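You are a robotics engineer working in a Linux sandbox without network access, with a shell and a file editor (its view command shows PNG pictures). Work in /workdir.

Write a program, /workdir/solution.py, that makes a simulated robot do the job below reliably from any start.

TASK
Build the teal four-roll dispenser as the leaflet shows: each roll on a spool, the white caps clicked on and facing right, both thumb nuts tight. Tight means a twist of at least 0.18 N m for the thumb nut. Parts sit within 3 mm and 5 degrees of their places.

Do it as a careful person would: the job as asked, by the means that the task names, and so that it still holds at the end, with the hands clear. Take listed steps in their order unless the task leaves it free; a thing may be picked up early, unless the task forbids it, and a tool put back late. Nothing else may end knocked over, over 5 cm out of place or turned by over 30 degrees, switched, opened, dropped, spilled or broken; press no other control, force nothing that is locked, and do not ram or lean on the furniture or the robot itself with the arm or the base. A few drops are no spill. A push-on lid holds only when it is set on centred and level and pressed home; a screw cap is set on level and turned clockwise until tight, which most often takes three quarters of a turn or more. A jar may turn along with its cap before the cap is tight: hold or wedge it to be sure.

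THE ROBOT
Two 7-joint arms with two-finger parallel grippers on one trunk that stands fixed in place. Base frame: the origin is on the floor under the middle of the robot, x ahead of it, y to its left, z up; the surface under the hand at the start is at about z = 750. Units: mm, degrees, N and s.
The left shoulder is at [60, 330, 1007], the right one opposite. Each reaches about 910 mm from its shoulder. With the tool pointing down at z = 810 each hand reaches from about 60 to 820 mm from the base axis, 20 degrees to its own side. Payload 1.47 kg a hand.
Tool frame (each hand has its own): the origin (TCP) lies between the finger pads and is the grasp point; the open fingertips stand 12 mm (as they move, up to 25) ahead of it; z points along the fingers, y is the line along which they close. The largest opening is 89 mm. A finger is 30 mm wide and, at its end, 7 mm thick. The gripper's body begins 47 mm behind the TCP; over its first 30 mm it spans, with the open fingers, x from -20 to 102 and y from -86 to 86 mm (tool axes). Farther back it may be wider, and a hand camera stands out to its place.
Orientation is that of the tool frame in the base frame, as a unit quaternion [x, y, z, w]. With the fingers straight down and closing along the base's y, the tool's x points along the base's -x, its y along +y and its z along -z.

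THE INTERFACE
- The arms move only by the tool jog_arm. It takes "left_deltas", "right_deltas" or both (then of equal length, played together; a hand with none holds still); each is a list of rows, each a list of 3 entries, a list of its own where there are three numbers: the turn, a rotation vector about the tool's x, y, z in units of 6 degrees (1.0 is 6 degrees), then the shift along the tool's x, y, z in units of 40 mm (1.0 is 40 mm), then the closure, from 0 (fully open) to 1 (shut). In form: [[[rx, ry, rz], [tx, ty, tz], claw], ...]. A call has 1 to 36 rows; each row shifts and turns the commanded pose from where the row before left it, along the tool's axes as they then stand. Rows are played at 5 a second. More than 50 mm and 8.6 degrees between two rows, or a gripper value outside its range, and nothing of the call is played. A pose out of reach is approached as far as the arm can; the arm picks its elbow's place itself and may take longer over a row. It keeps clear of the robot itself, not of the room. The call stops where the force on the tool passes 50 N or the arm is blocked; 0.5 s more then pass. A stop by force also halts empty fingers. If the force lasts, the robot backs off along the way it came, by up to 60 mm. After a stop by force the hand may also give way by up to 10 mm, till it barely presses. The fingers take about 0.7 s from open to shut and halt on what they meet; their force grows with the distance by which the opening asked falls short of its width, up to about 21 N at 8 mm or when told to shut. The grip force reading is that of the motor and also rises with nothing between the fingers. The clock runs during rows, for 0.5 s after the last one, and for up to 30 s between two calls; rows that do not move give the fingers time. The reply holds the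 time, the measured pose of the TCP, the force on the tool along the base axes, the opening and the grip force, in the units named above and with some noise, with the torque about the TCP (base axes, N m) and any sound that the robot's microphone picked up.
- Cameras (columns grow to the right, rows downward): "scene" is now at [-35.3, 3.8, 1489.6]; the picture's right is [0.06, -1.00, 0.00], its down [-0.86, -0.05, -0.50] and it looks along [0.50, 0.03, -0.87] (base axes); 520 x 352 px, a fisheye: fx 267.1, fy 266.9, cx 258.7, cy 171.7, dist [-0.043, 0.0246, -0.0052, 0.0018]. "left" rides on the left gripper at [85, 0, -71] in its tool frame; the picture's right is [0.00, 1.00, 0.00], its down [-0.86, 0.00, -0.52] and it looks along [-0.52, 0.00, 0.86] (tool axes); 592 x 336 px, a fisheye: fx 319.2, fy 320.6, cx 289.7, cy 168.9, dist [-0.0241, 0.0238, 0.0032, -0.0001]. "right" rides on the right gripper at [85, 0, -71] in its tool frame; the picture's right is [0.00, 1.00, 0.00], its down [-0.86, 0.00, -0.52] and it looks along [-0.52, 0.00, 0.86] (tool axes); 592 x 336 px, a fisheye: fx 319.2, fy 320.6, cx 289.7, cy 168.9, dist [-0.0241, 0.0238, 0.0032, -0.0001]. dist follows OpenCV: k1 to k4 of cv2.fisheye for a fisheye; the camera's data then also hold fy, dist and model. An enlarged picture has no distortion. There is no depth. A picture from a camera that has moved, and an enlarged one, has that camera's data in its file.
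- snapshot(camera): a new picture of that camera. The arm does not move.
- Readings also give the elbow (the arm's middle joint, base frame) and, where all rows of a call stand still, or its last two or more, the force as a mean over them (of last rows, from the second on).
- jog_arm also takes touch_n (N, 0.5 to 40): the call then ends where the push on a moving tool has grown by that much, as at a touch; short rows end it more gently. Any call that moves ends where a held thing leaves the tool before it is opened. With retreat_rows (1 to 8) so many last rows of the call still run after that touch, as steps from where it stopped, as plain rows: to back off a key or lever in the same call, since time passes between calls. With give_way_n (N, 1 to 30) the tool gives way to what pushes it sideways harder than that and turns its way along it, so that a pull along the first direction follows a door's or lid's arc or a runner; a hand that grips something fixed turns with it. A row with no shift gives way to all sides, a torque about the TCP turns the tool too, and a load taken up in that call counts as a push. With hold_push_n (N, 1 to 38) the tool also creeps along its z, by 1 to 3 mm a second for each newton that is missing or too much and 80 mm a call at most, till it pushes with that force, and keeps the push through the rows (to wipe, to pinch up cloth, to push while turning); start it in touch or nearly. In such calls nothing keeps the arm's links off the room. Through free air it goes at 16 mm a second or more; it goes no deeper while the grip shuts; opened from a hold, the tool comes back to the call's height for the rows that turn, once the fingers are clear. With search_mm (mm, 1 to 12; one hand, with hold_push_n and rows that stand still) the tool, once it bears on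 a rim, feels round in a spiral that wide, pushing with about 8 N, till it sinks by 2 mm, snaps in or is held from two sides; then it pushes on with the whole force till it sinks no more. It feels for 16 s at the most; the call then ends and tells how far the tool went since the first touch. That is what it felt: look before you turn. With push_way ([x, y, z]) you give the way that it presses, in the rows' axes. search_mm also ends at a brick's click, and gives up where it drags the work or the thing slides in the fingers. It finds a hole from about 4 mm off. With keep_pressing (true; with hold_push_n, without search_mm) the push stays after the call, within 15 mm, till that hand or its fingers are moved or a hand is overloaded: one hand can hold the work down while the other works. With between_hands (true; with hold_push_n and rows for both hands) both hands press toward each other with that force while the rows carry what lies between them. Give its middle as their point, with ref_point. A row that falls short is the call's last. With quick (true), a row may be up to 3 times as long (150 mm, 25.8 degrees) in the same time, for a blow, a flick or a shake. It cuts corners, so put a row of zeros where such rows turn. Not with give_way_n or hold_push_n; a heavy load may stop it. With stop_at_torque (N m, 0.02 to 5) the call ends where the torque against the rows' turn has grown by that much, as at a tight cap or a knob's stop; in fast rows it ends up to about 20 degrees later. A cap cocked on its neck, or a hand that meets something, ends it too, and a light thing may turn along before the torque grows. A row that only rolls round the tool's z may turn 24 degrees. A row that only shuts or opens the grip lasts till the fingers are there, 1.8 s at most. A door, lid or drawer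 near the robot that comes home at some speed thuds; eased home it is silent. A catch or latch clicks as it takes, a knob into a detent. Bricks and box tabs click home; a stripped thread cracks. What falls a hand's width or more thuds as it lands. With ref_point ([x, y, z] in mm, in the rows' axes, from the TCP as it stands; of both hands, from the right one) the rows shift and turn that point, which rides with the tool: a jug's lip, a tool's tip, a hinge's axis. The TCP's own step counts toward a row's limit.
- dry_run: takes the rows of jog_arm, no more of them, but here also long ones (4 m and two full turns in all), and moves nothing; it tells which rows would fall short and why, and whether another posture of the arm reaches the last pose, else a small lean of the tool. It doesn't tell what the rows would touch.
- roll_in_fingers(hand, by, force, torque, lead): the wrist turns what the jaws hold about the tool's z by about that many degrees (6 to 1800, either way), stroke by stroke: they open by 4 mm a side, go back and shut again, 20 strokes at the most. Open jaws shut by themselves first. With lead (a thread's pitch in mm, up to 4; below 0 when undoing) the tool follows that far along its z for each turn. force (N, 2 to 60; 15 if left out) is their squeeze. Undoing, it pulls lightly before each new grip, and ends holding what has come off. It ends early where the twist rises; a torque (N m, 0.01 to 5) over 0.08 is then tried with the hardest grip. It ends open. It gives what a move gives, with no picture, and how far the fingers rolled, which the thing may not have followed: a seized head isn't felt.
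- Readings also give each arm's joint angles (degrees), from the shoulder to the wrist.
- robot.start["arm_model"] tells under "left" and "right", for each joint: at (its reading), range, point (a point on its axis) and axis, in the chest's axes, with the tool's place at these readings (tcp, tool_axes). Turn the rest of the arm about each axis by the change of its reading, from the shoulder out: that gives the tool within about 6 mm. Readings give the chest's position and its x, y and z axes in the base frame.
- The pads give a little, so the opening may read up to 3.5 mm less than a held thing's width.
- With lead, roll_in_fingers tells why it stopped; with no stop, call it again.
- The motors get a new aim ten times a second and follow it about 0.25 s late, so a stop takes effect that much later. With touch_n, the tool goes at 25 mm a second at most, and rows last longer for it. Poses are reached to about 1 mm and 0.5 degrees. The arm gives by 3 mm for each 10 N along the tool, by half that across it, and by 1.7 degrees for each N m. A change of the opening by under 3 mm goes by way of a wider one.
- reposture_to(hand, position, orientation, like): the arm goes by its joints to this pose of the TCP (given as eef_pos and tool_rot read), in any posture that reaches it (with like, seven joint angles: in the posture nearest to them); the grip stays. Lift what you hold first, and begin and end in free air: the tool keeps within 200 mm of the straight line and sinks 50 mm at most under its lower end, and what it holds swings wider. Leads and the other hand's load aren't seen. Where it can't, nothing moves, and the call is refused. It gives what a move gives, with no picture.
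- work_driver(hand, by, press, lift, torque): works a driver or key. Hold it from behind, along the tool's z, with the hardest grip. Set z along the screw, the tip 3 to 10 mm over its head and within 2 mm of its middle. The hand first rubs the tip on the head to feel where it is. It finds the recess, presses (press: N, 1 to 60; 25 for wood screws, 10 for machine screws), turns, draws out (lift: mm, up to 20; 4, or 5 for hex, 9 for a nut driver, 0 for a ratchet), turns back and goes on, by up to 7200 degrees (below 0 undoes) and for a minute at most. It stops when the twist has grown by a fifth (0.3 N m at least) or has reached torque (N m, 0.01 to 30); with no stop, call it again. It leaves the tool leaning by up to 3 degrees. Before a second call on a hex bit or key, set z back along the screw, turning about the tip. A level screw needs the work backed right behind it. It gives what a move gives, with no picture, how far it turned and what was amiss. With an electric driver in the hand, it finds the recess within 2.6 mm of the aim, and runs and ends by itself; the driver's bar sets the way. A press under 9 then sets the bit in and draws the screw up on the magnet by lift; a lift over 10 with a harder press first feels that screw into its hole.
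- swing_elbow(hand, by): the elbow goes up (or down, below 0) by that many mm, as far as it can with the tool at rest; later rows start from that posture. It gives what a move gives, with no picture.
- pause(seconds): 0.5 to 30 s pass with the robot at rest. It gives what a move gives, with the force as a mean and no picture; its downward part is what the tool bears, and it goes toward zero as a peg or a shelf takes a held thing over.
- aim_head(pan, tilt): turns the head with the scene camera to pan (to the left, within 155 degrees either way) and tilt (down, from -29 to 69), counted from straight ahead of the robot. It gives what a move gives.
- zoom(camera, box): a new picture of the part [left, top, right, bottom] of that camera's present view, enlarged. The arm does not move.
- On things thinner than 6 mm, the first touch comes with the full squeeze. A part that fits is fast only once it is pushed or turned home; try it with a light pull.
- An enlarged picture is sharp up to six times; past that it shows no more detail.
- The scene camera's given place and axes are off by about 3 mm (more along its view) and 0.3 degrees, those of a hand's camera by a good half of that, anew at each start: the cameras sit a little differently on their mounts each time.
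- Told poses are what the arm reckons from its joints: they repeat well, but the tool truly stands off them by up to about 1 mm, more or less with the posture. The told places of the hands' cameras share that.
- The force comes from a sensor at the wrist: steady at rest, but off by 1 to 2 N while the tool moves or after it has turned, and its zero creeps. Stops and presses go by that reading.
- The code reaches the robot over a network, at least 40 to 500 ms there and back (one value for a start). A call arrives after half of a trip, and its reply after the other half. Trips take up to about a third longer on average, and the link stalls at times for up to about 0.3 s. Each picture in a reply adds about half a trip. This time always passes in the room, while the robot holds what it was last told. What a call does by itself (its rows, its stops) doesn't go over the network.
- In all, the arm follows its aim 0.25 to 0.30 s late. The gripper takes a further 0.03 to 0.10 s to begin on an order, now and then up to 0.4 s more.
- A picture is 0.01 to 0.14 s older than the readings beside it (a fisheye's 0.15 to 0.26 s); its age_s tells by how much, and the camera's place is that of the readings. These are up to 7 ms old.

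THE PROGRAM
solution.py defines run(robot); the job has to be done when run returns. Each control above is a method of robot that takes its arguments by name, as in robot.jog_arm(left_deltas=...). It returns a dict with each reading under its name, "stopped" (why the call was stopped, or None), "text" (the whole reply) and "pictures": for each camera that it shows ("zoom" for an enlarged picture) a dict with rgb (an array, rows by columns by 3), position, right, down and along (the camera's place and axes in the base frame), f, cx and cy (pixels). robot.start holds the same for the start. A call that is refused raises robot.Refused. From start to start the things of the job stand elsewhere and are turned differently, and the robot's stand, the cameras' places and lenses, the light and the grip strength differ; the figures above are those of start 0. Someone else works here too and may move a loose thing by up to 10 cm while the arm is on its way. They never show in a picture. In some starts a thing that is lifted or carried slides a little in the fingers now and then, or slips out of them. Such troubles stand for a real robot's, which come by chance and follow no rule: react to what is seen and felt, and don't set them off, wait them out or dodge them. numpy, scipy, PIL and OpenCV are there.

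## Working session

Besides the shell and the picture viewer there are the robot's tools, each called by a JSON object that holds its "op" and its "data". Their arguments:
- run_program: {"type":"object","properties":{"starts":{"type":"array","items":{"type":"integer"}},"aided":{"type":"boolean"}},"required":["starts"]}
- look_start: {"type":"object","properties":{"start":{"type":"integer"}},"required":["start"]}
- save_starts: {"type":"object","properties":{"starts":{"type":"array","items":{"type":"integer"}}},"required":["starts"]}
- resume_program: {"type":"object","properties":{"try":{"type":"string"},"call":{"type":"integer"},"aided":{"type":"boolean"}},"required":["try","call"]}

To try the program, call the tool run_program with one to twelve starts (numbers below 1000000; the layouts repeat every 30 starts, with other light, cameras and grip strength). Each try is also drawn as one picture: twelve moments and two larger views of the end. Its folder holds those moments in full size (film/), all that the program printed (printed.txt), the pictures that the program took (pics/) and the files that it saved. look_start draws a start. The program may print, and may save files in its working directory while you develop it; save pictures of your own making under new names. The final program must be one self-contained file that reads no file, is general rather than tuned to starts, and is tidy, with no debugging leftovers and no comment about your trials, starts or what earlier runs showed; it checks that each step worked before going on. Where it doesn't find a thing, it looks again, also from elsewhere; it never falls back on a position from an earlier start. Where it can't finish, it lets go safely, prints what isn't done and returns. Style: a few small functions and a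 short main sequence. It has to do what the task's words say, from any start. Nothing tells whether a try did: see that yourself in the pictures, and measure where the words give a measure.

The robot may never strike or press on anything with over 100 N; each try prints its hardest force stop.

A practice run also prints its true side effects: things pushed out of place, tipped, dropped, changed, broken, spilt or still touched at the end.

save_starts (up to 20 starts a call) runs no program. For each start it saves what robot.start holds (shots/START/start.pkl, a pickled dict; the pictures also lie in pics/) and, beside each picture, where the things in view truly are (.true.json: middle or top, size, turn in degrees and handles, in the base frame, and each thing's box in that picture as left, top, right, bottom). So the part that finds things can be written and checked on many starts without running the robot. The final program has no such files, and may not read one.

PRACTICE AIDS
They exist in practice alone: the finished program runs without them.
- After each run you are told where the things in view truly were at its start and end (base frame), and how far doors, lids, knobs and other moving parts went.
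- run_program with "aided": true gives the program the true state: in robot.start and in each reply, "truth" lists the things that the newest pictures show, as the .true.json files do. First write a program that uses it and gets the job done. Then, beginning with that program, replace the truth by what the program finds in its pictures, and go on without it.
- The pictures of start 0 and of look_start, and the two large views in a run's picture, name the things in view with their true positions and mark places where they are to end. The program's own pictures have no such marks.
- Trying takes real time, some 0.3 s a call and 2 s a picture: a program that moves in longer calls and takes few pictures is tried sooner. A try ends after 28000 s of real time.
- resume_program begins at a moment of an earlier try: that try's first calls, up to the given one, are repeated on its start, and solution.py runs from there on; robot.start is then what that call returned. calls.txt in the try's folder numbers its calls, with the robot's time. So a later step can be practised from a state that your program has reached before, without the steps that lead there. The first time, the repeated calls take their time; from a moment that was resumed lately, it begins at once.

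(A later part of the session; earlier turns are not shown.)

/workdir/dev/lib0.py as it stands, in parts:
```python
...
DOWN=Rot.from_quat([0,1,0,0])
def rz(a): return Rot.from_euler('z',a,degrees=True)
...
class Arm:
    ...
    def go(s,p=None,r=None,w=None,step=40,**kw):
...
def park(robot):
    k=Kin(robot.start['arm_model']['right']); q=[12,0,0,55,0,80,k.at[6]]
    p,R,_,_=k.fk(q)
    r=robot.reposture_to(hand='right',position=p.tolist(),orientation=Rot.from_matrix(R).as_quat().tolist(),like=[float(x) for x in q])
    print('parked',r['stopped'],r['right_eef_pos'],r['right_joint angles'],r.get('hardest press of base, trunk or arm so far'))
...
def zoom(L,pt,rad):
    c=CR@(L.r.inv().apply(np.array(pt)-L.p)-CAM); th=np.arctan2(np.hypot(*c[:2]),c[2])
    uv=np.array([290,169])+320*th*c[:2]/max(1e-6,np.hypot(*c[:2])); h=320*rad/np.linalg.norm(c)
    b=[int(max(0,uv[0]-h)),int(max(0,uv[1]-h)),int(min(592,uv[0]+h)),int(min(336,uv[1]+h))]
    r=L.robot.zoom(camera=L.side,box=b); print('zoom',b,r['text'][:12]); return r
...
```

View /workdir/pics/m.png

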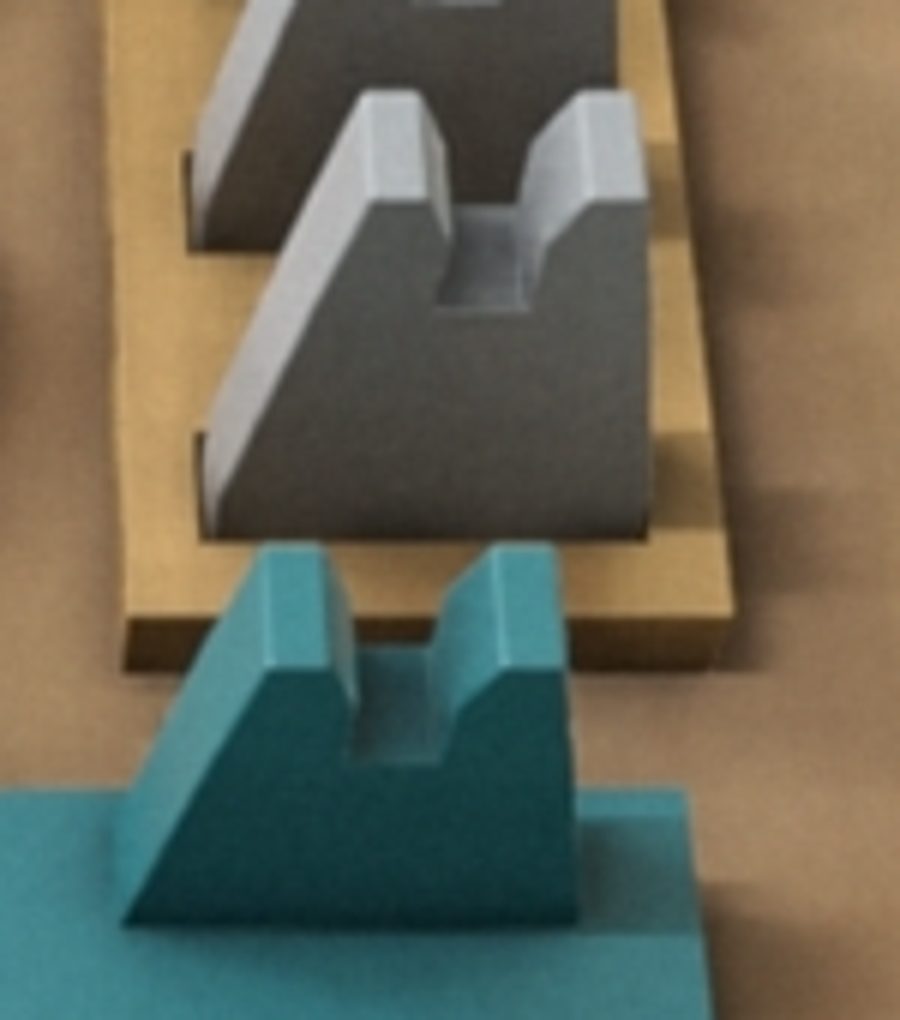

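```bash
cd /workdir; mkdir -p src; cat > src/a_geom.py <<'E'
import itertools

import cv2
import numpy as np
from scipy.spatial import ConvexHull
from scipy.spatial.transform import Rotation

TABLE = 750.0
X, Y, Z = np.eye(3)
inv = np.linalg.inv
norm = np.linalg.norm


# ---------------------------------------------------------------- poses (4 x 4, mm and degrees)

def shift(*offset):
    pose = np.eye(4)
    pose[:3, 3] = np.ravel(offset)
    return pose


def turn(rotvec):
    pose = np.eye(4)
    pose[:3, :3] = cv2.Rodrigues(np.radians(rotvec))[0]
    return pose


def apply(pose, points):
    return points @ pose[:3, :3].T + pose[:3, 3]


def nudged(pose, step):
    """The pose shifted by step[:3] and turned about its own origin by step[3:]."""
    return shift(pose[:3, 3] + step[:3]) @ turn(step[3:]) @ shift(-pose[:3, 3]) @ pose


def offset(start, end):
    """The step that nudges one pose into another."""
    rotation = Rotation.from_matrix(end[:3, :3] @ start[:3, :3].T)
    return np.r_[end[:3, 3] - start[:3, 3], rotation.as_rotvec(degrees=True)]


def heading(degrees):
    return np.array([np.cos(np.radians(degrees)), np.sin(np.radians(degrees)), 0])


# ---------------------------------------------------------------- shapes

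def box(xs, ys, zs):
    return np.array(list(itertools.product(xs, ys, zs)), float)


def disc(radius, low, high, x=0, y=0):
    sides = 36 if radius > 10 else 20
    return np.array([radius * heading(360 * k / sides) + [x, y, z] for k in range(sides) for z in (low, high)])


def hull_edges(hull, spacing):
    """Samples along the edges of a convex hull: point, direction and the two face normals."""
    rows = []
    for face, corner in itertools.product(range(len(hull.simplices)), range(3)):
        other = hull.neighbors[face, corner]
        normals = hull.equations[[face, other], :3]
        if other > face and normals[0] @ normals[1] < 0.9999:
            a, b = hull.points[np.delete(hull.simplices[face], corner)]
            count = max(1, round(norm(b - a) / spacing))
            rows += [[a + (b - a) * (k + 0.5) / count, (b - a) / norm(b - a), *normals] for k in range(count)]
    return np.array(rows)


def within(planes, points):
    return (points @ planes[:, :3].T + planes[:, 3]).max(-1) < 0


class Shape:
    """Convex solids less convex holes."""

    def __init__(self, solids, holes=(), spacing=2.0):
        hulls = [ConvexHull(corners) for corners in (*solids, *holes)]
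        planes = [np.unique(hull.equations.round(5), axis=0) for hull in hulls]
        self.solids, self.holes = planes[:len(solids)], planes[len(solids):]
        self.corners = np.vstack(solids)
        edges = np.vstack([hull_edges(hull, spacing) for hull in hulls])
        point, along, normal = edges[:, None, 0], edges[:, None, 1], edges[:, None, 2]
        angle = np.radians(np.arange(5, 360, 10))[:, None]
        filled = self.contains(point + 0.2 * (np.cos(angle) * normal + np.sin(angle) * np.cross(along, normal))).mean(1)
        self.edges = edges[(filled > 0) & (filled < 1)]
        self.sharp = abs(filled[(filled > 0) & (filled < 1)] - 0.5) > 0.09

    def hollow(self, points):
        return sum((within(planes, points) for planes in self.holes), np.zeros(points.shape[:-1])) > 0

    def contains(self, points):
        return (sum(within(planes, points) for planes in self.solids) > 0) & ~self.hollow(points)

    def hides(self, points, eye):
        """Which of the points the shape hides from the eye."""
        hidden = np.zeros(len(points), bool)
        for planes in self.solids:
            height = points @ planes[:, :3].T + planes[:, 3] + 0.1
            rate = (eye - points) @ planes[:, :3].T + 1e-9
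            enter = np.where(rate < 0, -height / rate, 0).max(1).clip(0)
            leave = np.where(rate > 0, -height / rate, 1).min(1).clip(None, 1)
            hit = np.flatnonzero(leave > enter)
            share = np.linspace(enter[hit], leave[hit], 9)[1:-1, :, None]
            hidden[hit] |= ~self.hollow(points[hit] + share * (eye - points[hit])).all(0)
        return hidden

    def outline(self, eye):
        """Points and directions of the edges that show from the eye."""
        facing = np.einsum("nk,njk->nj", eye - self.edges[:, 0], self.edges[:, 2:]) > 0
        edges = self.edges[self.sharp | (facing[:, 0] != facing[:, 1])]
        edges = edges[~self.hides(edges[:, 0], eye)]
        return edges[:, 0], edges[:, 1]
E
cat > dev/meas.py <<'E'
import sys,json; sys.path.insert(0,'/workdir/src')
from a_geom import *
from PIL import Image
np.set_printoptions(precision=2,suppress=True,linewidth=150)
class V:
    def __init__(s,f):
        c=json.load(open(f[:-3]+'json')); s.rgb=np.array(Image.open(f).convert('RGB'))
        s.told=shift(c['position']); s.told[:3,:3]=Rotation.from_matrix(np.array([c['right'],c['down'],c['along']]).T).as_matrix()
        s.f0=c['f']; s.c=np.array([c['cx'],c['cy']]); s.cal(np.zeros(7))
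        s.im=cv2.GaussianBlur(np.sqrt(s.rgb.astype(np.float32)+4)*16,(0,0),0.9)
    def cal(s,k): s.pose=s.told@shift(k[:3])@turn(k[3:6]); s.f=s.f0*(1+k[6]/100); s.eye=s.pose[:3,3]
    def proj(s,P):
        c=apply(inv(s.pose),P); return c[:,:2]/c[:,2:]*s.f+s.c
    def match(s,P,T,sig):
        u=s.proj(P); t=s.proj(P+T*.1)-u; n=t[:,::-1]*[1,-1]/norm(t,axis=1)[:,None]
        px=s.f/norm(P-s.eye,axis=1); R=int(2.5*sig*px.max())+3
        k=np.arange(-R,R+1); G=(u[:,None]+n[:,None]*k[:,None]).astype(np.float32)
        pr=sum(cv2.remap(s.im,(G+a*n[:,None,::-1]*[1,-1]).astype(np.float32),None,cv2.INTER_LINEAR,borderMode=cv2.BORDER_REPLICATE) for a in (-1.5,0,1.5))/3
        g=norm(pr[:,2:]-pr[:,:-2],axis=2); a,b,c=g[:,:-2],g[:,1:-1],g[:,2:]
        d=k[2:-2]+.5*(a-c)/np.minimum(a-2*b+c,-1e-6)
        sc=np.where((b>=a)&(b>c)&(b>3),np.minimum(b,40)*np.exp(-.5*(d/px[:,None]/sig)**2),0)
        j=sc.argmax(1); i=np.arange(len(j)); ok=(sc[i,j]>1)&(u>3).all(1)&(u<s.rgb.shape[0]-4).all(1)
        return u+n*np.where(ok,d[i,j],0)[:,None],n/px[:,None],ok*np.minimum(b[i,j],20)/20
def draw(v,items,scale=2):
    im=cv2.resize(v.rgb,None,fx=scale,fy=scale,interpolation=cv2.INTER_CUBIC)
    for P in items:
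        for u in v.proj(P): 
            if abs(u).max()<3000: cv2.circle(im,tuple(((u+.5)*scale*16-8).astype(int).tolist()),14,(255,0,0),-1,cv2.LINE_AA,4)
    return im[::-1,::-1]
def solve(build,par,views,k,freek=True,sigs=(2,1.5,1,.7,.5,.4,.4),fixed=()):
    """build(par)-> list of (solids,holes) in world coordinates"""
    names=[n for n in par if n not in fixed]
    for sig in sigs:
        B=build(par); S=[Shape(*b) for b in B]
        Bd=[build({**par,n:par[n]+.01}) for n in names]
        Js=[];rs=[];ws=[];shown={}
        for bi,sh in enumerate(S):
            # sensitivity of each edge sample: interpolate along its hull edge
            key={}
            for ci,C in enumerate((*B[bi][0],*B[bi][1])):
                E=hull_edges(ConvexHull(C),2.0); D=np.array([((*b[bi][0],*b[bi][1])[ci]-C)/.01 for b in Bd])
                for e in E:
                    rel=C-e[0]; al=rel@e[1]; on=np.flatnonzero(norm(rel-al[:,None]*e[1],axis=1)<1e-5); i0,i1=on[al[on].argmin()],on[al[on].argmax()]
                    f=-al[i0]/(al[i1]-al[i0]); key[tuple(e[0].round(4))]=D[:,i0]*(1-f)+D[:,i1]*f
            for vi,v in enumerate(views):
                v.cal(k); P,T=sh.outline(v.eye)
                m=apply(inv(v.pose),P)[:,2]>30
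                for o in S:
                    if o is not sh: m&=~o.hides(P,v.eye)
                u=v.proj(P); m&=(u>3).all(1)&(u<v.rgb.shape[0]-4).all(1)
                P,T=P[m],T[m]
                if not len(P): continue
                shown.setdefault(vi,[]).append(P)
                q,n,w=v.match(P,T,sig); r=((v.proj(P)-q)*n).sum(1)
                dP=np.array([key[tuple(p.round(4))] for p in P])
                J=[(((v.proj(P+dP[:,j]*.01)-q)*n).sum(1)-r)/.01 for j in range(len(names))]
                for j in range(7):
                    v.cal(k+np.eye(7)[j]*.01); J.append((((v.proj(P)-q)*n).sum(1)-r)/.01)
                v.cal(k); Js.append(np.array(J).T); rs.append(r); ws.append(w/(1+(r/(sig*.6))**2))
        J=np.vstack(Js);r=np.concatenate(rs);w=np.concatenate(ws)
        H=J.T@(J*w[:,None])+np.diag([.05]*len(names)+([.01]*7 if freek is True else [1e9]*7 if freek is False else freek))
        d=-np.linalg.solve(H,J.T@(w*r))
        for n,x in zip(names,d): par[n]+=x
        k=k+d[len(names):]
    sd=np.sqrt(np.diag(inv(H)))*.3
    print('n',len(r),'med',np.median(abs(r[w>0])).round(3),'k',k,'sd',sd[-7:]); print(', '.join(f'{n}={par[n]:.2f}({s:.2f})' for n,s in zip(names,sd)))
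    return k,[draw(v,shown.get(i,[])) for i,v in enumerate(views)]
def horn(p,x,y,z0,top,t):
    so=np.vstack([box((x-t,x+t),(y-p['hw'],y+p['hw']),(z0,top-p['hh'])),box((x-t,x+t),(y-p['ht'],y+p['ht']),(top,))]) if z0<top-p['hh']-1 else np.vstack([box((x-t,x+t),(y-p['hw'],y+p['hw']),(z0,)),box((x-t,x+t),(y-p['ht'],y+p['ht']),(top,))])
    return so,[box((x-t,x+t),(y-p['nw'],y+p['nw']),(top-p['nd'],top)),np.vstack([box((x-t,x+t),(y-p['nw'],y+p['nw']),(top-p['fd'],)),box((x-t,x+t),(y-p['fw'],y+p['fw']),(top,))])]
def base(p):
    x,y=p['x'],p['y']; xs=(x-p['L'],x+p['L'])
    so=[box(xs,(y+p['yb'],y+p['yf']),(750,p['zd'])),box(xs,(y+p['yr'],y+p['yf']),(p['zd'],p['zr']))]+[disc(p['sr'],p['zr'],p['zs'],x+s*p['sx'],y+p['sy']) for s in (-1,1)]
    ho=[box((x+i*p['pitch']-p['st'],x+i*p['pitch']+p['st']),(y-p['sw'],y+p['sw']),(p['zb'],p['zd'])) for i in (-1,0,1)]
    for s in (-1,1):
        a,b=horn({**p,'hh':60},x+s*p['hx'],y,p['zd'],p['zh'],p['t']); so.append(a); ho+=b
    return so,ho
BP=dict(x=535,y=-109,L=97,yb=-38,yf=112,yr=90,zd=768,zr=804,zs=819,sr=3,sx=70,sy=101,pitch=43,st=7.4,sw=25.4,zb=756,hx=86,zh=818,t=7,hw=25,ht=14,nw=4.5,nd=14,fd=6,fw=8)
if __name__=='__main__':
    R='/workdir/runs/008_start0/pics/%03d_zoom.png'
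    k,ims=solve(lambda p:[base(p)],BP,[V(R%n) for n in (3,6,8,11,20,29)],np.array([0,2.,1,0,0,0,0]),sigs=(3,3,2,2,1.5,1,.7,.5,.4,.4))
    Image.fromarray(np.vstack([np.hstack(ims[:3]),np.hstack(ims[3:])])).resize((1998,1332),Image.LANCZOS).save('/workdir/pics/m.png')
E
time python3 dev/meas.py
```

```text
n 7561 med 0.264 k [-1.11  1.83  2.53 -0.05  0.11  0.17 -0.26] sd [0.06 0.06 0.21 0.01 0.01 0.   0.07]
x=535.87(0.01), y=-108.69(0.02), L=96.60(0.02), yb=-38.26(0.03), yf=110.62(0.03), yr=88.75(0.03), zd=770.29(0.04), zr=805.53(0.03), zs=820.29(0.07), sr=2.36(0.03), sx=69.83(0.04), sy=99.77(0.05), pitch=42.96(0.02), st=7.39(0.01), sw=25.35(0.03), zb=755.64(0.08), hx=85.76(0.02), zh=818.27(0.05), t=6.80(0.01), hw=24.84(0.04), ht=13.96(0.03), nw=4.67(0.05), nd=16.18(0.10), fd=8.16(0.36), fw=7.88(0.04)
real	0m8.814s
user	0m8.758s
sys	0m0.444s
```

View /workdir/pics/m.png

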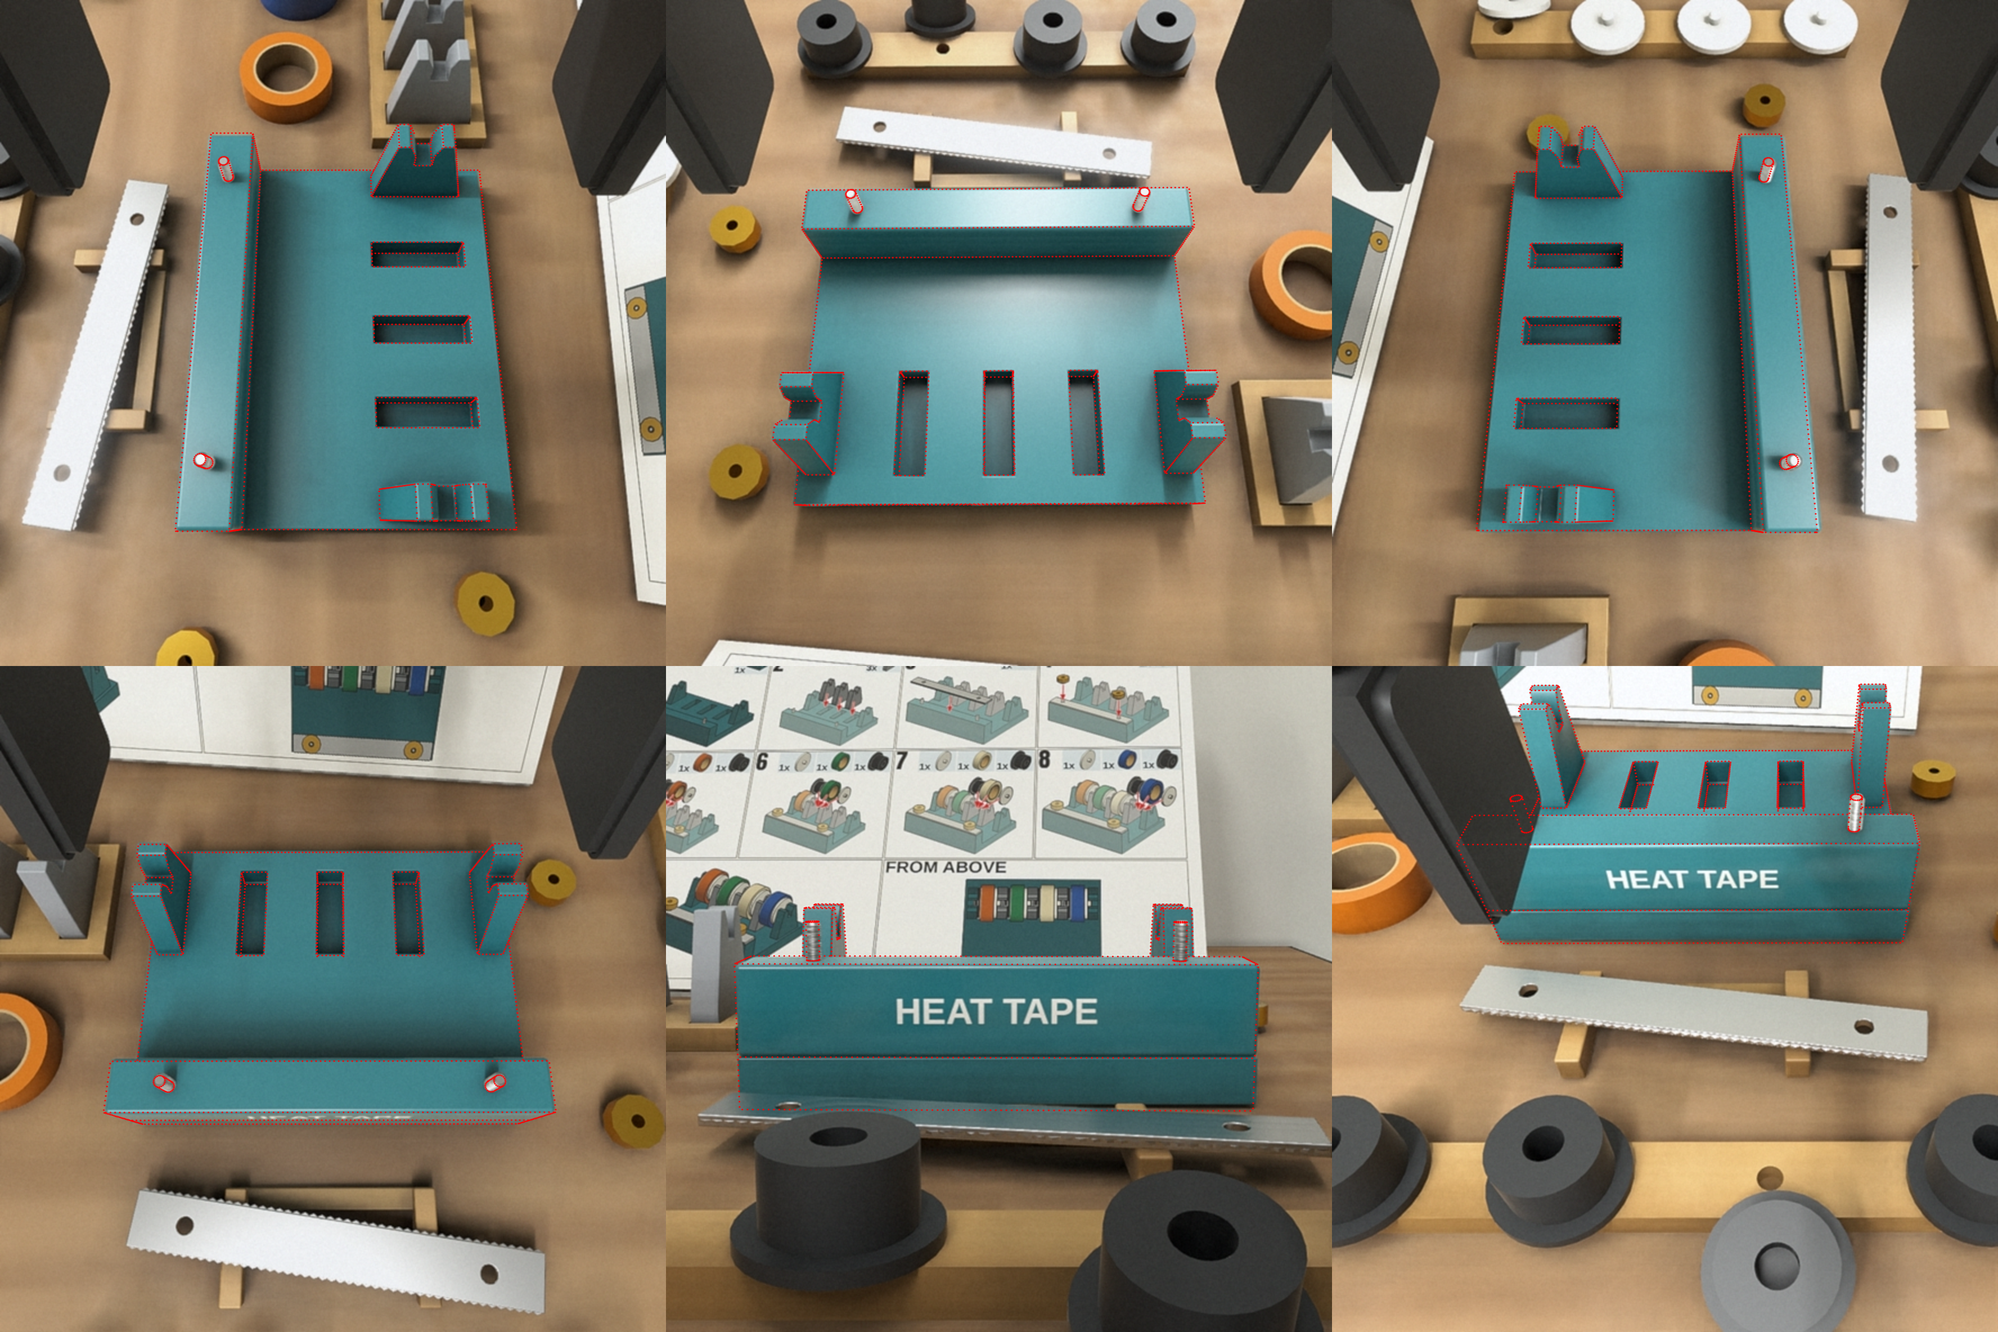

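```bash
cd /workdir; python3 - <<'E'
s=open('dev/meas.py').read()
s=s.replace("    for sig in sigs:\n        B=build","    nv=len(views)\n    for v in views:\n        if not hasattr(v,'dk'): v.dk=np.zeros(7)\n    for sig in sigs:\n        B=build")
s=s.replace("v.cal(k); P,T","v.cal(k+v.dk); P,T").replace("v.cal(k+np.eye","v.cal(k+v.dk+np.eye")
s=s.replace("v.cal(k); Js.append(np.array(J).T);","v.cal(k+v.dk); Jv=np.zeros((len(r),7*nv)); Jv[:,7*vi:7*vi+7]=np.array(J[-7:]).T; Js.append(np.hstack([np.array(J).T,Jv]));")
s=s.replace("else freek))\n        d=-np.linalg.solve(H,J.T@(w*r))","else freek)+pv*nv)\n        g=J.T@(w*r); g[-7*nv:]+=np.array(pv*nv)*np.concatenate([v.dk for v in views]); d=-np.linalg.solve(H,g)\n        for v,x in zip(views,d[-7*nv:].reshape(-1,7)): v.dk=v.dk+x")
s=s.replace("k=k+d[len(names):]","k=k+d[len(names):][:7]").replace("fixed=()):","fixed=(),pv=[4,4,4,200,200,200,1e8]):").replace("'sd',sd[-7:])","'sd',sd[len(names):][:7]); print(np.array([v.dk for v in views]))")
open('dev/meas.py','w').write(s)
E
cat > dev/meas2.py <<'E'
from meas import *
R='/workdir/runs/008_start0/pics/%03d_zoom.png'
def spool(p,x,y): return [disc(24,p['sz0'],p['sz1'],x,y),disc(p['hub'],p['sz1'],p['sz2'],x,y)],[disc(p['bore'],p['sz2']-10,p['sz2'],x,y)]
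def cap(p,x,y): return [disc(p['cr'],p['cz0'],p['cz1'],x,y),disc(p['stub'],p['cz1'],p['cz2'],x,y)],[]
def roll(p,x,y): return [disc(p['ro'],750,p['rz'],x,y)],[disc(p['ri'],750,p['rz'],x,y)]
def nut(p,x,y): return [disc(p['nr'],p['nz0'],p['nz1'],x,y),disc(p['nc'],750,p['nz0'],x,y)],[disc(p['nh'],750,p['nz1'],x,y)]
def build(p):
    B=[base(p)]+[spool(p,p['sx0']+i*70,p['sy0']) for i in (0,2,3)]+[cap(p,p['cx0'],p['cy0']-i*70) for i in range(3)]
    B+=[roll(p,p['ox'],p['oy']),roll(p,p['gx'],p['gy']),nut(p,p['n1x'],p['n1y']),nut(p,p['n2x'],p['n2y'])]
    x=p['sx0']+105; B+=[([box((x-p['rl'],x+p['rl']),(p['sy0']-p['rw'],p['sy0']+p['rw']),(750,p['sz0']))],[disc(p['rh'],754,p['sz0'],p['sx0']+70,p['sy0'])])]
    y=p['cy0']-105; B+=[([box((p['cx0']-p['cw'],p['cx0']+p['cw']),(y-p['cl'],y+p['cl']),(750,p['cz0']))],[disc(p['ch'],754,p['cz0'],p['cx0'],y-105)])]
    q={**p,'hw':p['Hw'],'ht':p['Ht'],'nd':p['Nd']}
    for i in (-1,0,1):
        a,b=horn(q,p['ux']+42*i,p['uy'],754,p['uz'],p['T']); B.append(([a],b))
    B+=[([box((p['ux']-p['ul'],p['ux']+p['ul']),(p['uy']-p['uw'],p['uy']+p['uw']),(750,p['uh']))],[box((p['ux']+42*i-p['pt'],p['ux']+42*i+p['pt']),(p['uy']-p['pw'],p['uy']+p['pw']),(754,p['uh'])) for i in (-1,0,1)])]
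    M=shift(p['px'],p['py'],0)@turn([0,0,p['pa']])
    B+=[([apply(M,box((-p['pl'],p['pl']),(-p['pb'],p['pb']),(762,p['pz'])))],[apply(M,disc(p['ph'],762,p['pz'],s*p['phx'])) for s in (-1,1)])]
    B+=[([box((p['x']+s*p['b0'],p['x']+s*p['b1']),(p['by0'],p['by1']),(750,762)) for s in (-1,1)]+[box((p['x']-p['b0'],p['x']+p['b0']),(p['by0'],p['by2']),(750,p['bz']))],[])]
    return B
P={**BP,**dict(x=535.5,y=-108.7,yf=110.6,yr=88.7,zd=770,zr=805.5,zs=820,sy=99.8,nd=16,fd=8,sz0=762,sz1=766,sz2=785.4,hub=18.5,bore=6.4,cr=24,cz0=765,cz1=769,cz2=775,stub=4,ro=29,rz=769,ri=19,nr=12.8,nz0=755,nz1=765,nc=7,nh=3.3,sx0=430.5,sy0=133,cx0=323.5,cy0=43,ox=708.5,oy=-33,gx=298.5,gy=154,n1x=404.5,n1y=-132,n2x=384,n2y=3,rl=125,rw=14,rh=4.6,cw=14,cl=125,ch=6.6,ux=720.5,uy=-122,uz=816,T=7,Hw=25,Ht=14,Nd=16,hh=48,ul=60,uw=35,uh=760,pt=7.6,pw=25.6,px=533.5,py=59,pa=172,pl=95,pb=12,pz=766,ph=3.7,phx=70,b0=41,b1=50,by0=35,by1=84,by2=41,bz=756)}
ns=(3,6,8,11,20,29,15,18,23,27,31,34)
k,ims=solve(build,P,[V(R%n) for n in ns],np.array([-1.1,1.8,2.5,-.05,.11,.17,0]),sigs=(2,2,1.5,1,1,.7,.7,.5,.4,.4),fixed=('pitch','hx'))
for j,nm in ((0,'m'),(6,'m2')): Image.fromarray(np.vstack([np.hstack(ims[j:j+3]),np.hstack(ims[j+3:j+6])])).resize((1998,1332),Image.LANCZOS).save(f'/workdir/pics/{nm}.png')
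E
cd dev; time python3 meas2.py
```

```text
n 24109 med 0.128 k [ 0.6   1.3   1.55 -0.08 -0.16  0.2  -0.01] sd [0.07 0.05 0.11 0.01 0.01 0.01 0.03]
[[-0.48  0.21 -0.62  0.   -0.03  0.06 -0.  ]
 [-0.4   0.07  0.41 -0.03  0.03 -0.11  0.  ]
 [ 0.53  0.61  0.38  0.01  0.04  0.03  0.  ]
 [-0.4  -0.34  0.14 -0.01 -0.01 -0.02  0.  ]
 [ 0.03  0.12  0.15  0.04  0.03  0.06  0.  ]
 [-0.17 -0.46 -0.01 -0.05  0.03  0.03 -0.  ]
 [ 0.36 -0.32  0.25 -0.02 -0.05 -0.01  0.  ]
 [ 0.11 -0.11 -0.07  0.08 -0.12 -0.1   0.  ]
 [ 0.68  0.32 -0.05 -0.01  0.07  0.04 -0.  ]
 [-0.05  0.78 -0.78 -0.06  0.03  0.04 -0.  ]
 [ 0.05 -0.58  0.28  0.05 -0.   -0.    0.  ]
 [-0.25 -0.29 -0.08  0.02 -0.02 -0.   -0.  ]]
x=535.71(0.06), y=-108.90(0.06), L=96.77(0.02), yb=-38.21(0.02), yf=111.32(0.02), yr=88.65(0.02), zd=769.96(0.02), zr=804.93(0.02), zs=819.09(0.06), sr=2.85(0.02), sx=69.85(0.03), sy=99.94(0.04), st=7.41(0.01), sw=25.31(0.02), zb=755.12(0.07), zh=817.59(0.03), t=6.87(0.01), hw=24.69(0.04), ht=14.07(0.03), nw=4.97(0.03), nd=15.93(0.10), fd=7.36(0.21), fw=7.83(0.03), sz0=761.98(0.02), sz1=765.94(0.03), sz2=785.34(0.02), hub=18.18(0.01), bore=6.12(0.04), cr=24.08(0.02), cz0=764.98(0.03), cz1=769.14(0.03), cz2=774.61(0.07), stub=4.03(0.04), ro=29.06(0.02), rz=768.91(0.03), ri=18.68(0.02), nr=12.68(0.01), nz0=755.05(0.05), nz1=764.97(0.03), nc=6.99(0.09), nh=3.04(0.02), sx0=430.66(0.07), sy0=132.99(0.07), cx0=323.67(0.07), cy0=43.01(0.07), ox=708.37(0.07), oy=-33.24(0.06), gx=298.30(0.11), gy=153.60(0.19), n1x=407.20(0.07), n1y=-131.45(0.07), n2x=384.27(0.07), n2y=2.89(0.07), rl=124.96(0.08), rw=14.11(0.02), rh=4.28(0.06), cw=13.92(0.02), cl=124.81(0.06), ch=6.60(0.07), ux=720.74(0.07), uy=-121.97(0.06), uz=815.63(0.04), T=6.86(0.01), Hw=24.90(0.05), Ht=14.10(0.04), Nd=15.25(0.07), hh=48.00(0.26), ul=59.94(0.02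), uw=35.07(0.02), uh=761.61(0.04), pt=7.89(0.02), pw=26.31(0.04), px=533.54(0.07), py=59.17(0.06), pa=171.75(0.01), pl=94.57(0.03), pb=12.08(0.01), pz=765.90(0.02), ph=3.84(0.02), phx=69.94(0.03), b0=40.10(0.02), b1=49.73(0.03), by0=33.32(0.06), by1=82.80(0.08), by2=42.92(0.07), bz=753.83(0.04)
real	0m54.013s
user	0m53.907s
sys	0m1.097s
```

View /workdir/pics/m2.png

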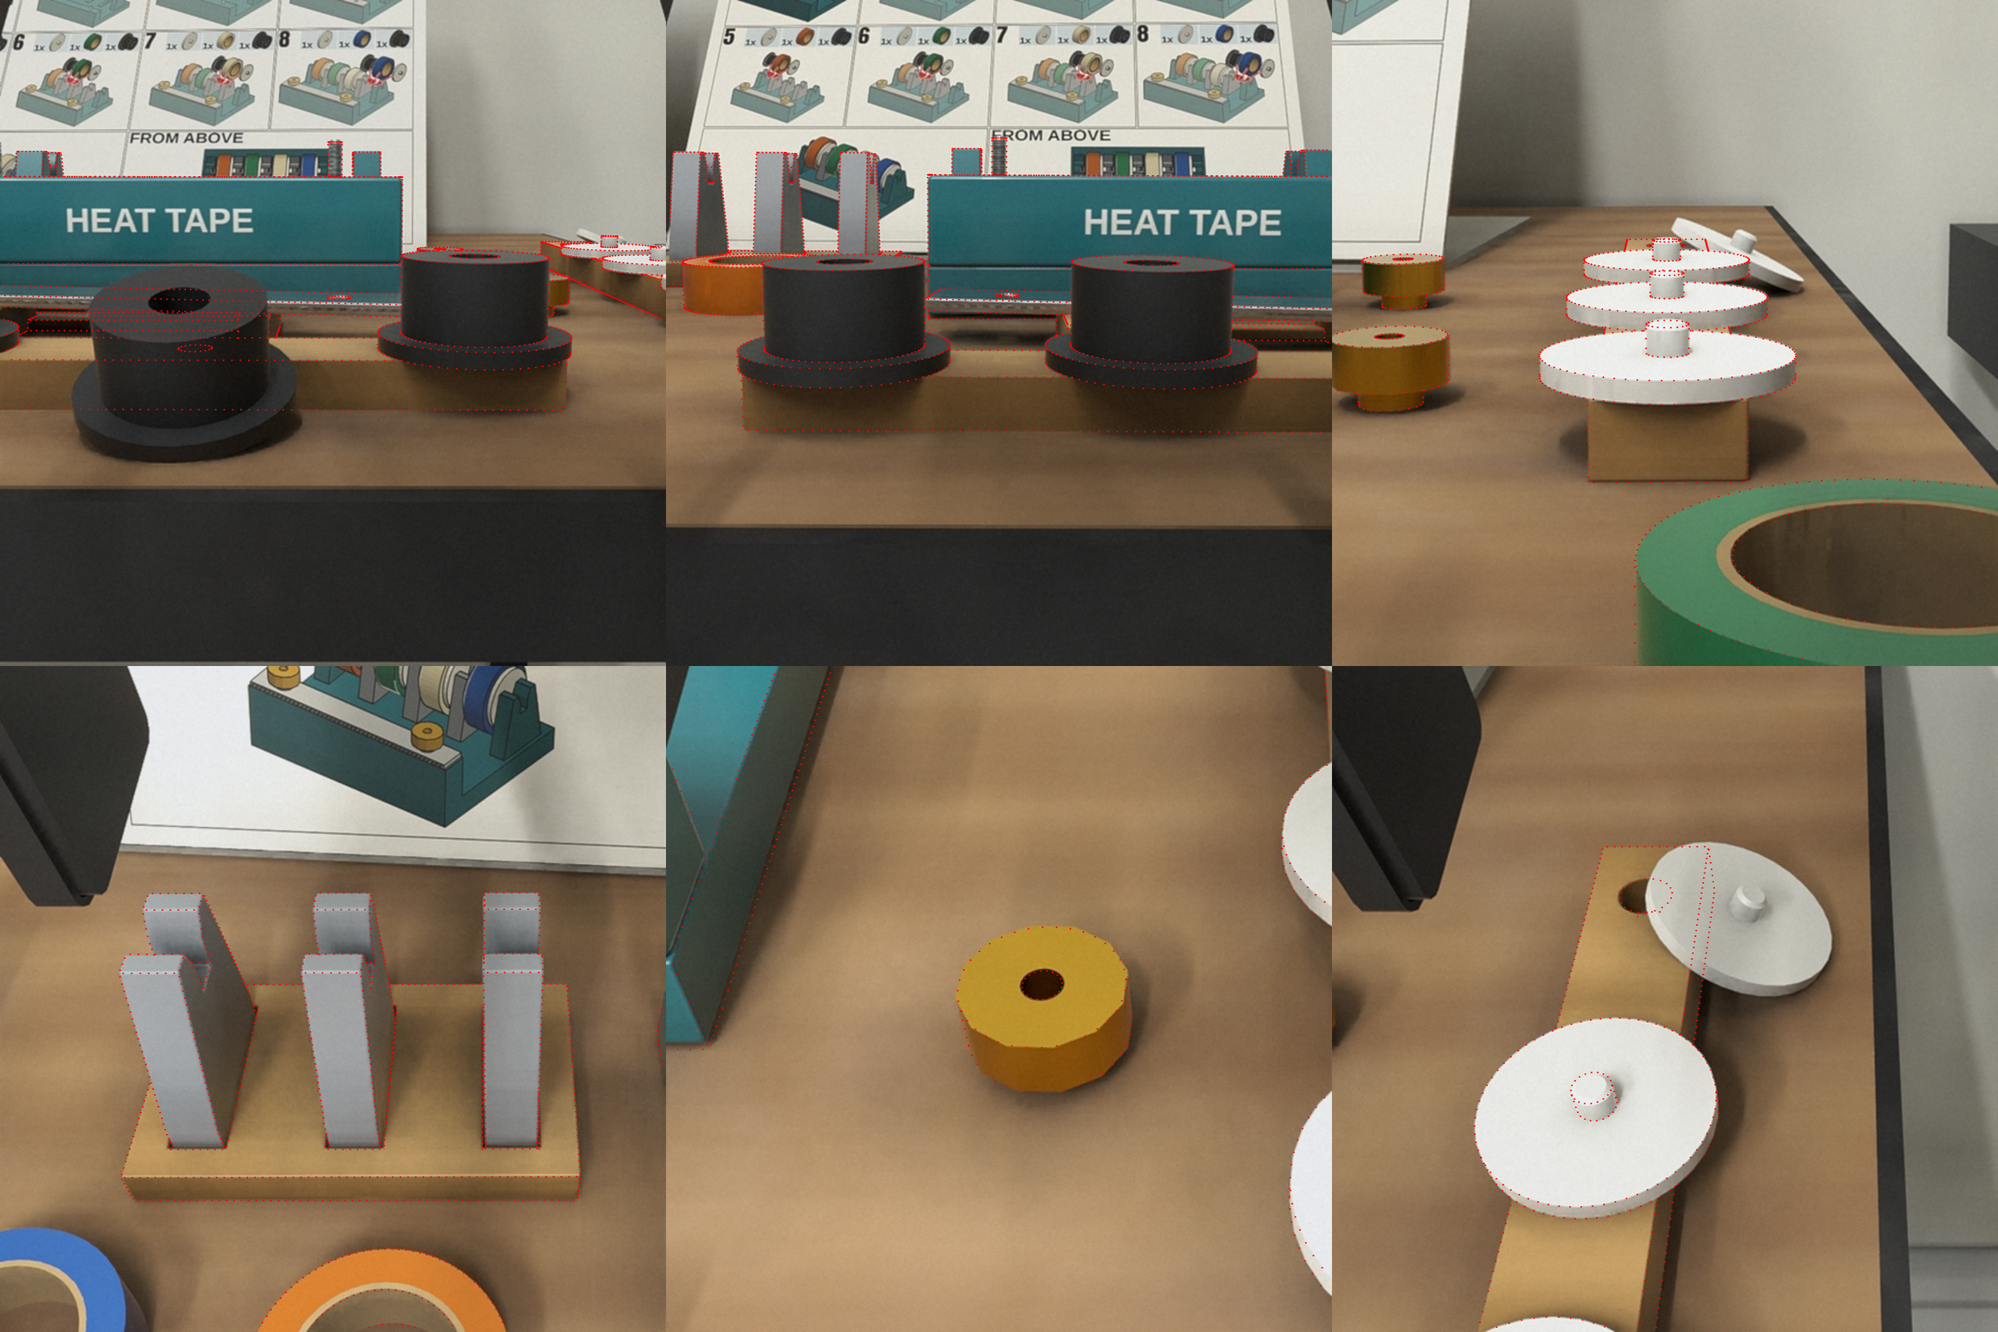

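```bash
cd /workdir; cat dev/lib0.py > solution.py; cat >> solution.py <<'E'
def run(robot):
    L=Arm(robot,'left'); park(robot)
    robot.aim_head(pan=10,tilt=15)
    for a,w in ((0,89),(0,58),(0,20),(90,20),(180,40)):
        L.go([520,100,1280],rz(a)*DOWN,w); L.go(); print(L.last['left_tool_rot'])
        robot.zoom(camera='scene',box=[185,80,335,230])
        if a==0: robot.zoom(camera='left',box=[110,200,470,336])
E
cat > dev/ov2.py <<'E'
import pickle,numpy as np,cv2
from PIL import Image
T=[]
for s in range(30):
    d=pickle.load(open(f'shots/{s}/start.pkl','rb'))
    im=d['pictures']['right']['rgb'][0:300,30:400].copy()
    cv2.putText(im,str(s),(5,20),0,0.7,(255,0,255),2); T.append(im)
Image.fromarray(np.vstack([np.hstack(T[i*6:i*6+6]) for i in range(5)])).save('pics/m2.png')
E
python3 dev/ov2.py
```

```text
(no output)
```

{"op": "run_program", "data": {"starts": [9], "aided": true}}

```text
start 9: the program ran to its end; ended at 20 s after 20 calls; force stops 0; side effects: none; picture: runs/009_start9/film.png
truly, at the start (base frame, mm): reel support middle [762.0, -222.0, 785.0], turned 180.0 degrees; reel support middle [720.0, -222.0, 785.0], turned 180.0 degrees; reel support middle [678.0, -222.0, 785.0], turned 180.0 degrees; tape spool middle [640.0, 33.0, 771.0], turned 180.0 degrees; orange tape roll middle [677.0, -82.0, 759.0], turned -178.0 degrees; tape spool middle [570.0, 33.0, 771.0], turned -180.0 degrees; green tape roll middle [299.0, 88.0, 759.0], turned -130.0 degrees; tape spool middle [484.0, 77.0, 765.0], turned -163.0 degrees; cream tape roll middle [793.0, 9.0, 759.0], turned 180.0 degrees; tape spool middle [392.0, 40.0, 765.0], turned -91.0 degrees; blue tape roll middle [782.0, -82.0, 759.0], turned -122.0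 degrees; tear plate middle [535.0, -39.0, 764.0], turned 180.0 degrees; spool cap middle [323.0, -57.0, 765.0], turned -180.0 degrees; spool cap middle [323.0, -127.0, 765.0], turned 180.0 degrees; spool cap middle [323.0, -197.0, 765.0], turned 180.0 degrees; spool cap middle [300.0, -266.0, 761.0], turned 114.0 degrees
truly, at the end (base frame, mm): reel support middle [762.0, -222.0, 785.0], turned 180.0 degrees; reel support middle [720.0, -222.0, 785.0], turned 180.0 degrees; reel support middle [678.0, -222.0, 785.0], turned 180.0 degrees; tape spool middle [640.0, 33.0, 771.0], turned 180.0 degrees; orange tape roll middle [677.0, -82.0, 759.0], turned -178.0 degrees; tape spool middle [570.0, 33.0, 771.0], turned -180.0 degrees; green tape roll middle [299.0, 88.0, 759.0], turned -130.0 degrees; tape spool middle [484.0, 77.0, 765.0], turned -163.0 degrees; cream tape roll middle [793.0, 9.0, 759.0], turned 180.0 degrees; tape spool middle [392.0, 40.0, 765.0], turned -91.0 degrees; blue tape roll middle [782.0, -82.0, 759.0], turned -122.0 degrees; tear plate middle [535.0, -39.0, 764.0], turned 180.0 degrees; spool cap middle [323.0, -57.0, 765.0], turned -180.0 degrees; spool cap middle [323.0, -127.0, 765.0], turned 180.0 degrees; spool cap middle [323.0, -197.0, 765.0], turned 180.0 degrees; spool cap middle [300.0, -266.0, 761.0], turned 114.0 degrees
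parked None [566.0, -222.6, 1439.3] [6.8, 0.3, 5.3, 54.5, -0.1, 80.3, 156.9] None
left at [ 510.8   99.5 1245.4] err [ -9.2  -0.5 -34.6] 0.0 J [26.5, 33.0, 2.2, 20.0, -1.5, 127.0, -152.5] E [241.0, 237.0, 1223.9] F [-0.2, 0.2, 0.1] w 88.9
left at [ 510.6   99.4 1245.3] err [ -9.4  -0.6 -34.7] 0.0 J [26.6, 32.9, 2.2, 20.1, -1.5, 127.0, -152.5] E [241.0, 237.0, 1223.9] F [-0.3, -0.3, 0.2] w 88.9
[0.0, 1.0, 0.0, 0.0]
left at [ 510.6   99.4 1245.3] err [ -9.4  -0.6 -34.7] 0.0 J [26.6, 32.9, 2.2, 20.1, -1.5, 127.0, -152.5] E [241.0, 237.0, 1223.9] F [-0.4, 0.1, 0.0] w 58.1
left at [ 510.6   99.4 1245.3] err [ -9.4  -0.6 -34.7] 0.0 J [26.6, 32.9, 2.2, 20.1, -1.5, 127.0, -152.5] E [241.0, 237.0, 1223.9] F [-0.3, -0.1, 0.0] w 58.1
[0.0, 1.0, 0.0, 0.0]
left at [ 510.6   99.4 1245.3] err [ -9.4  -0.6 -34.7] 0.0 J [26.6, 32.9, 2.2, 20.1, -1.5, 127.0, -152.5] E [241.0, 237.0, 1223.9] F [-0.2, -0.1, 0.0] w 19.9
left at [ 510.6   99.4 1245.3] err [ -9.4  -0.6 -34.7] 0.0 J [26.6, 32.9, 2.2, 20.1, -1.5, 127.0, -152.5] E [241.0, 237.0, 1223.9] F [-0.4, 0.1, 0.0] w 19.9
[0.0, 1.0, 0.0, 0.0]
left at [ 510.5   99.1 1244.6] err [ -9.5  -0.9 -35.4] 0.36 J [29.9, 29.1, -7.6, 27.4, 4.3, 123.7, -64.0] E [227.0, 241.9, 1238.2] F [-0.3, -0.4, -0.7] w 19.9
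left at [ 510.7   99.3 1245.8] err [ -9.3  -0.7 -34.2] 0.23 J [29.8, 29.2, -7.5, 27.2, 4.3, 123.7, -64.2] E [227.0, 241.9, 1238.2] F [0.0, -0.7, -0.1] w 19.9
[0.708, -0.706, 0.001, -0.001]
left at [ 510.8   98.9 1245.9] err [ -9.2  -1.1 -34.1] 0.32 J [34.2, 30.9, -22.3, 25.0, 14.0, 125.1, 22.8] E [230.1, 238.1, 1233.9] F [0.2, -0.8, -0.4] w 40.2
left at [ 510.6   98.9 1245.9] err [ -9.4  -1.1 -34.1] 0.26 J [34.4, 30.9, -22.3, 25.0, 13.8, 125.2, 22.8] E [229.7, 237.9, 1233.2] F [-0.1, -0.8, -0.2] w 40.2
[1.0, -0.002, 0.001, 0.0]
```

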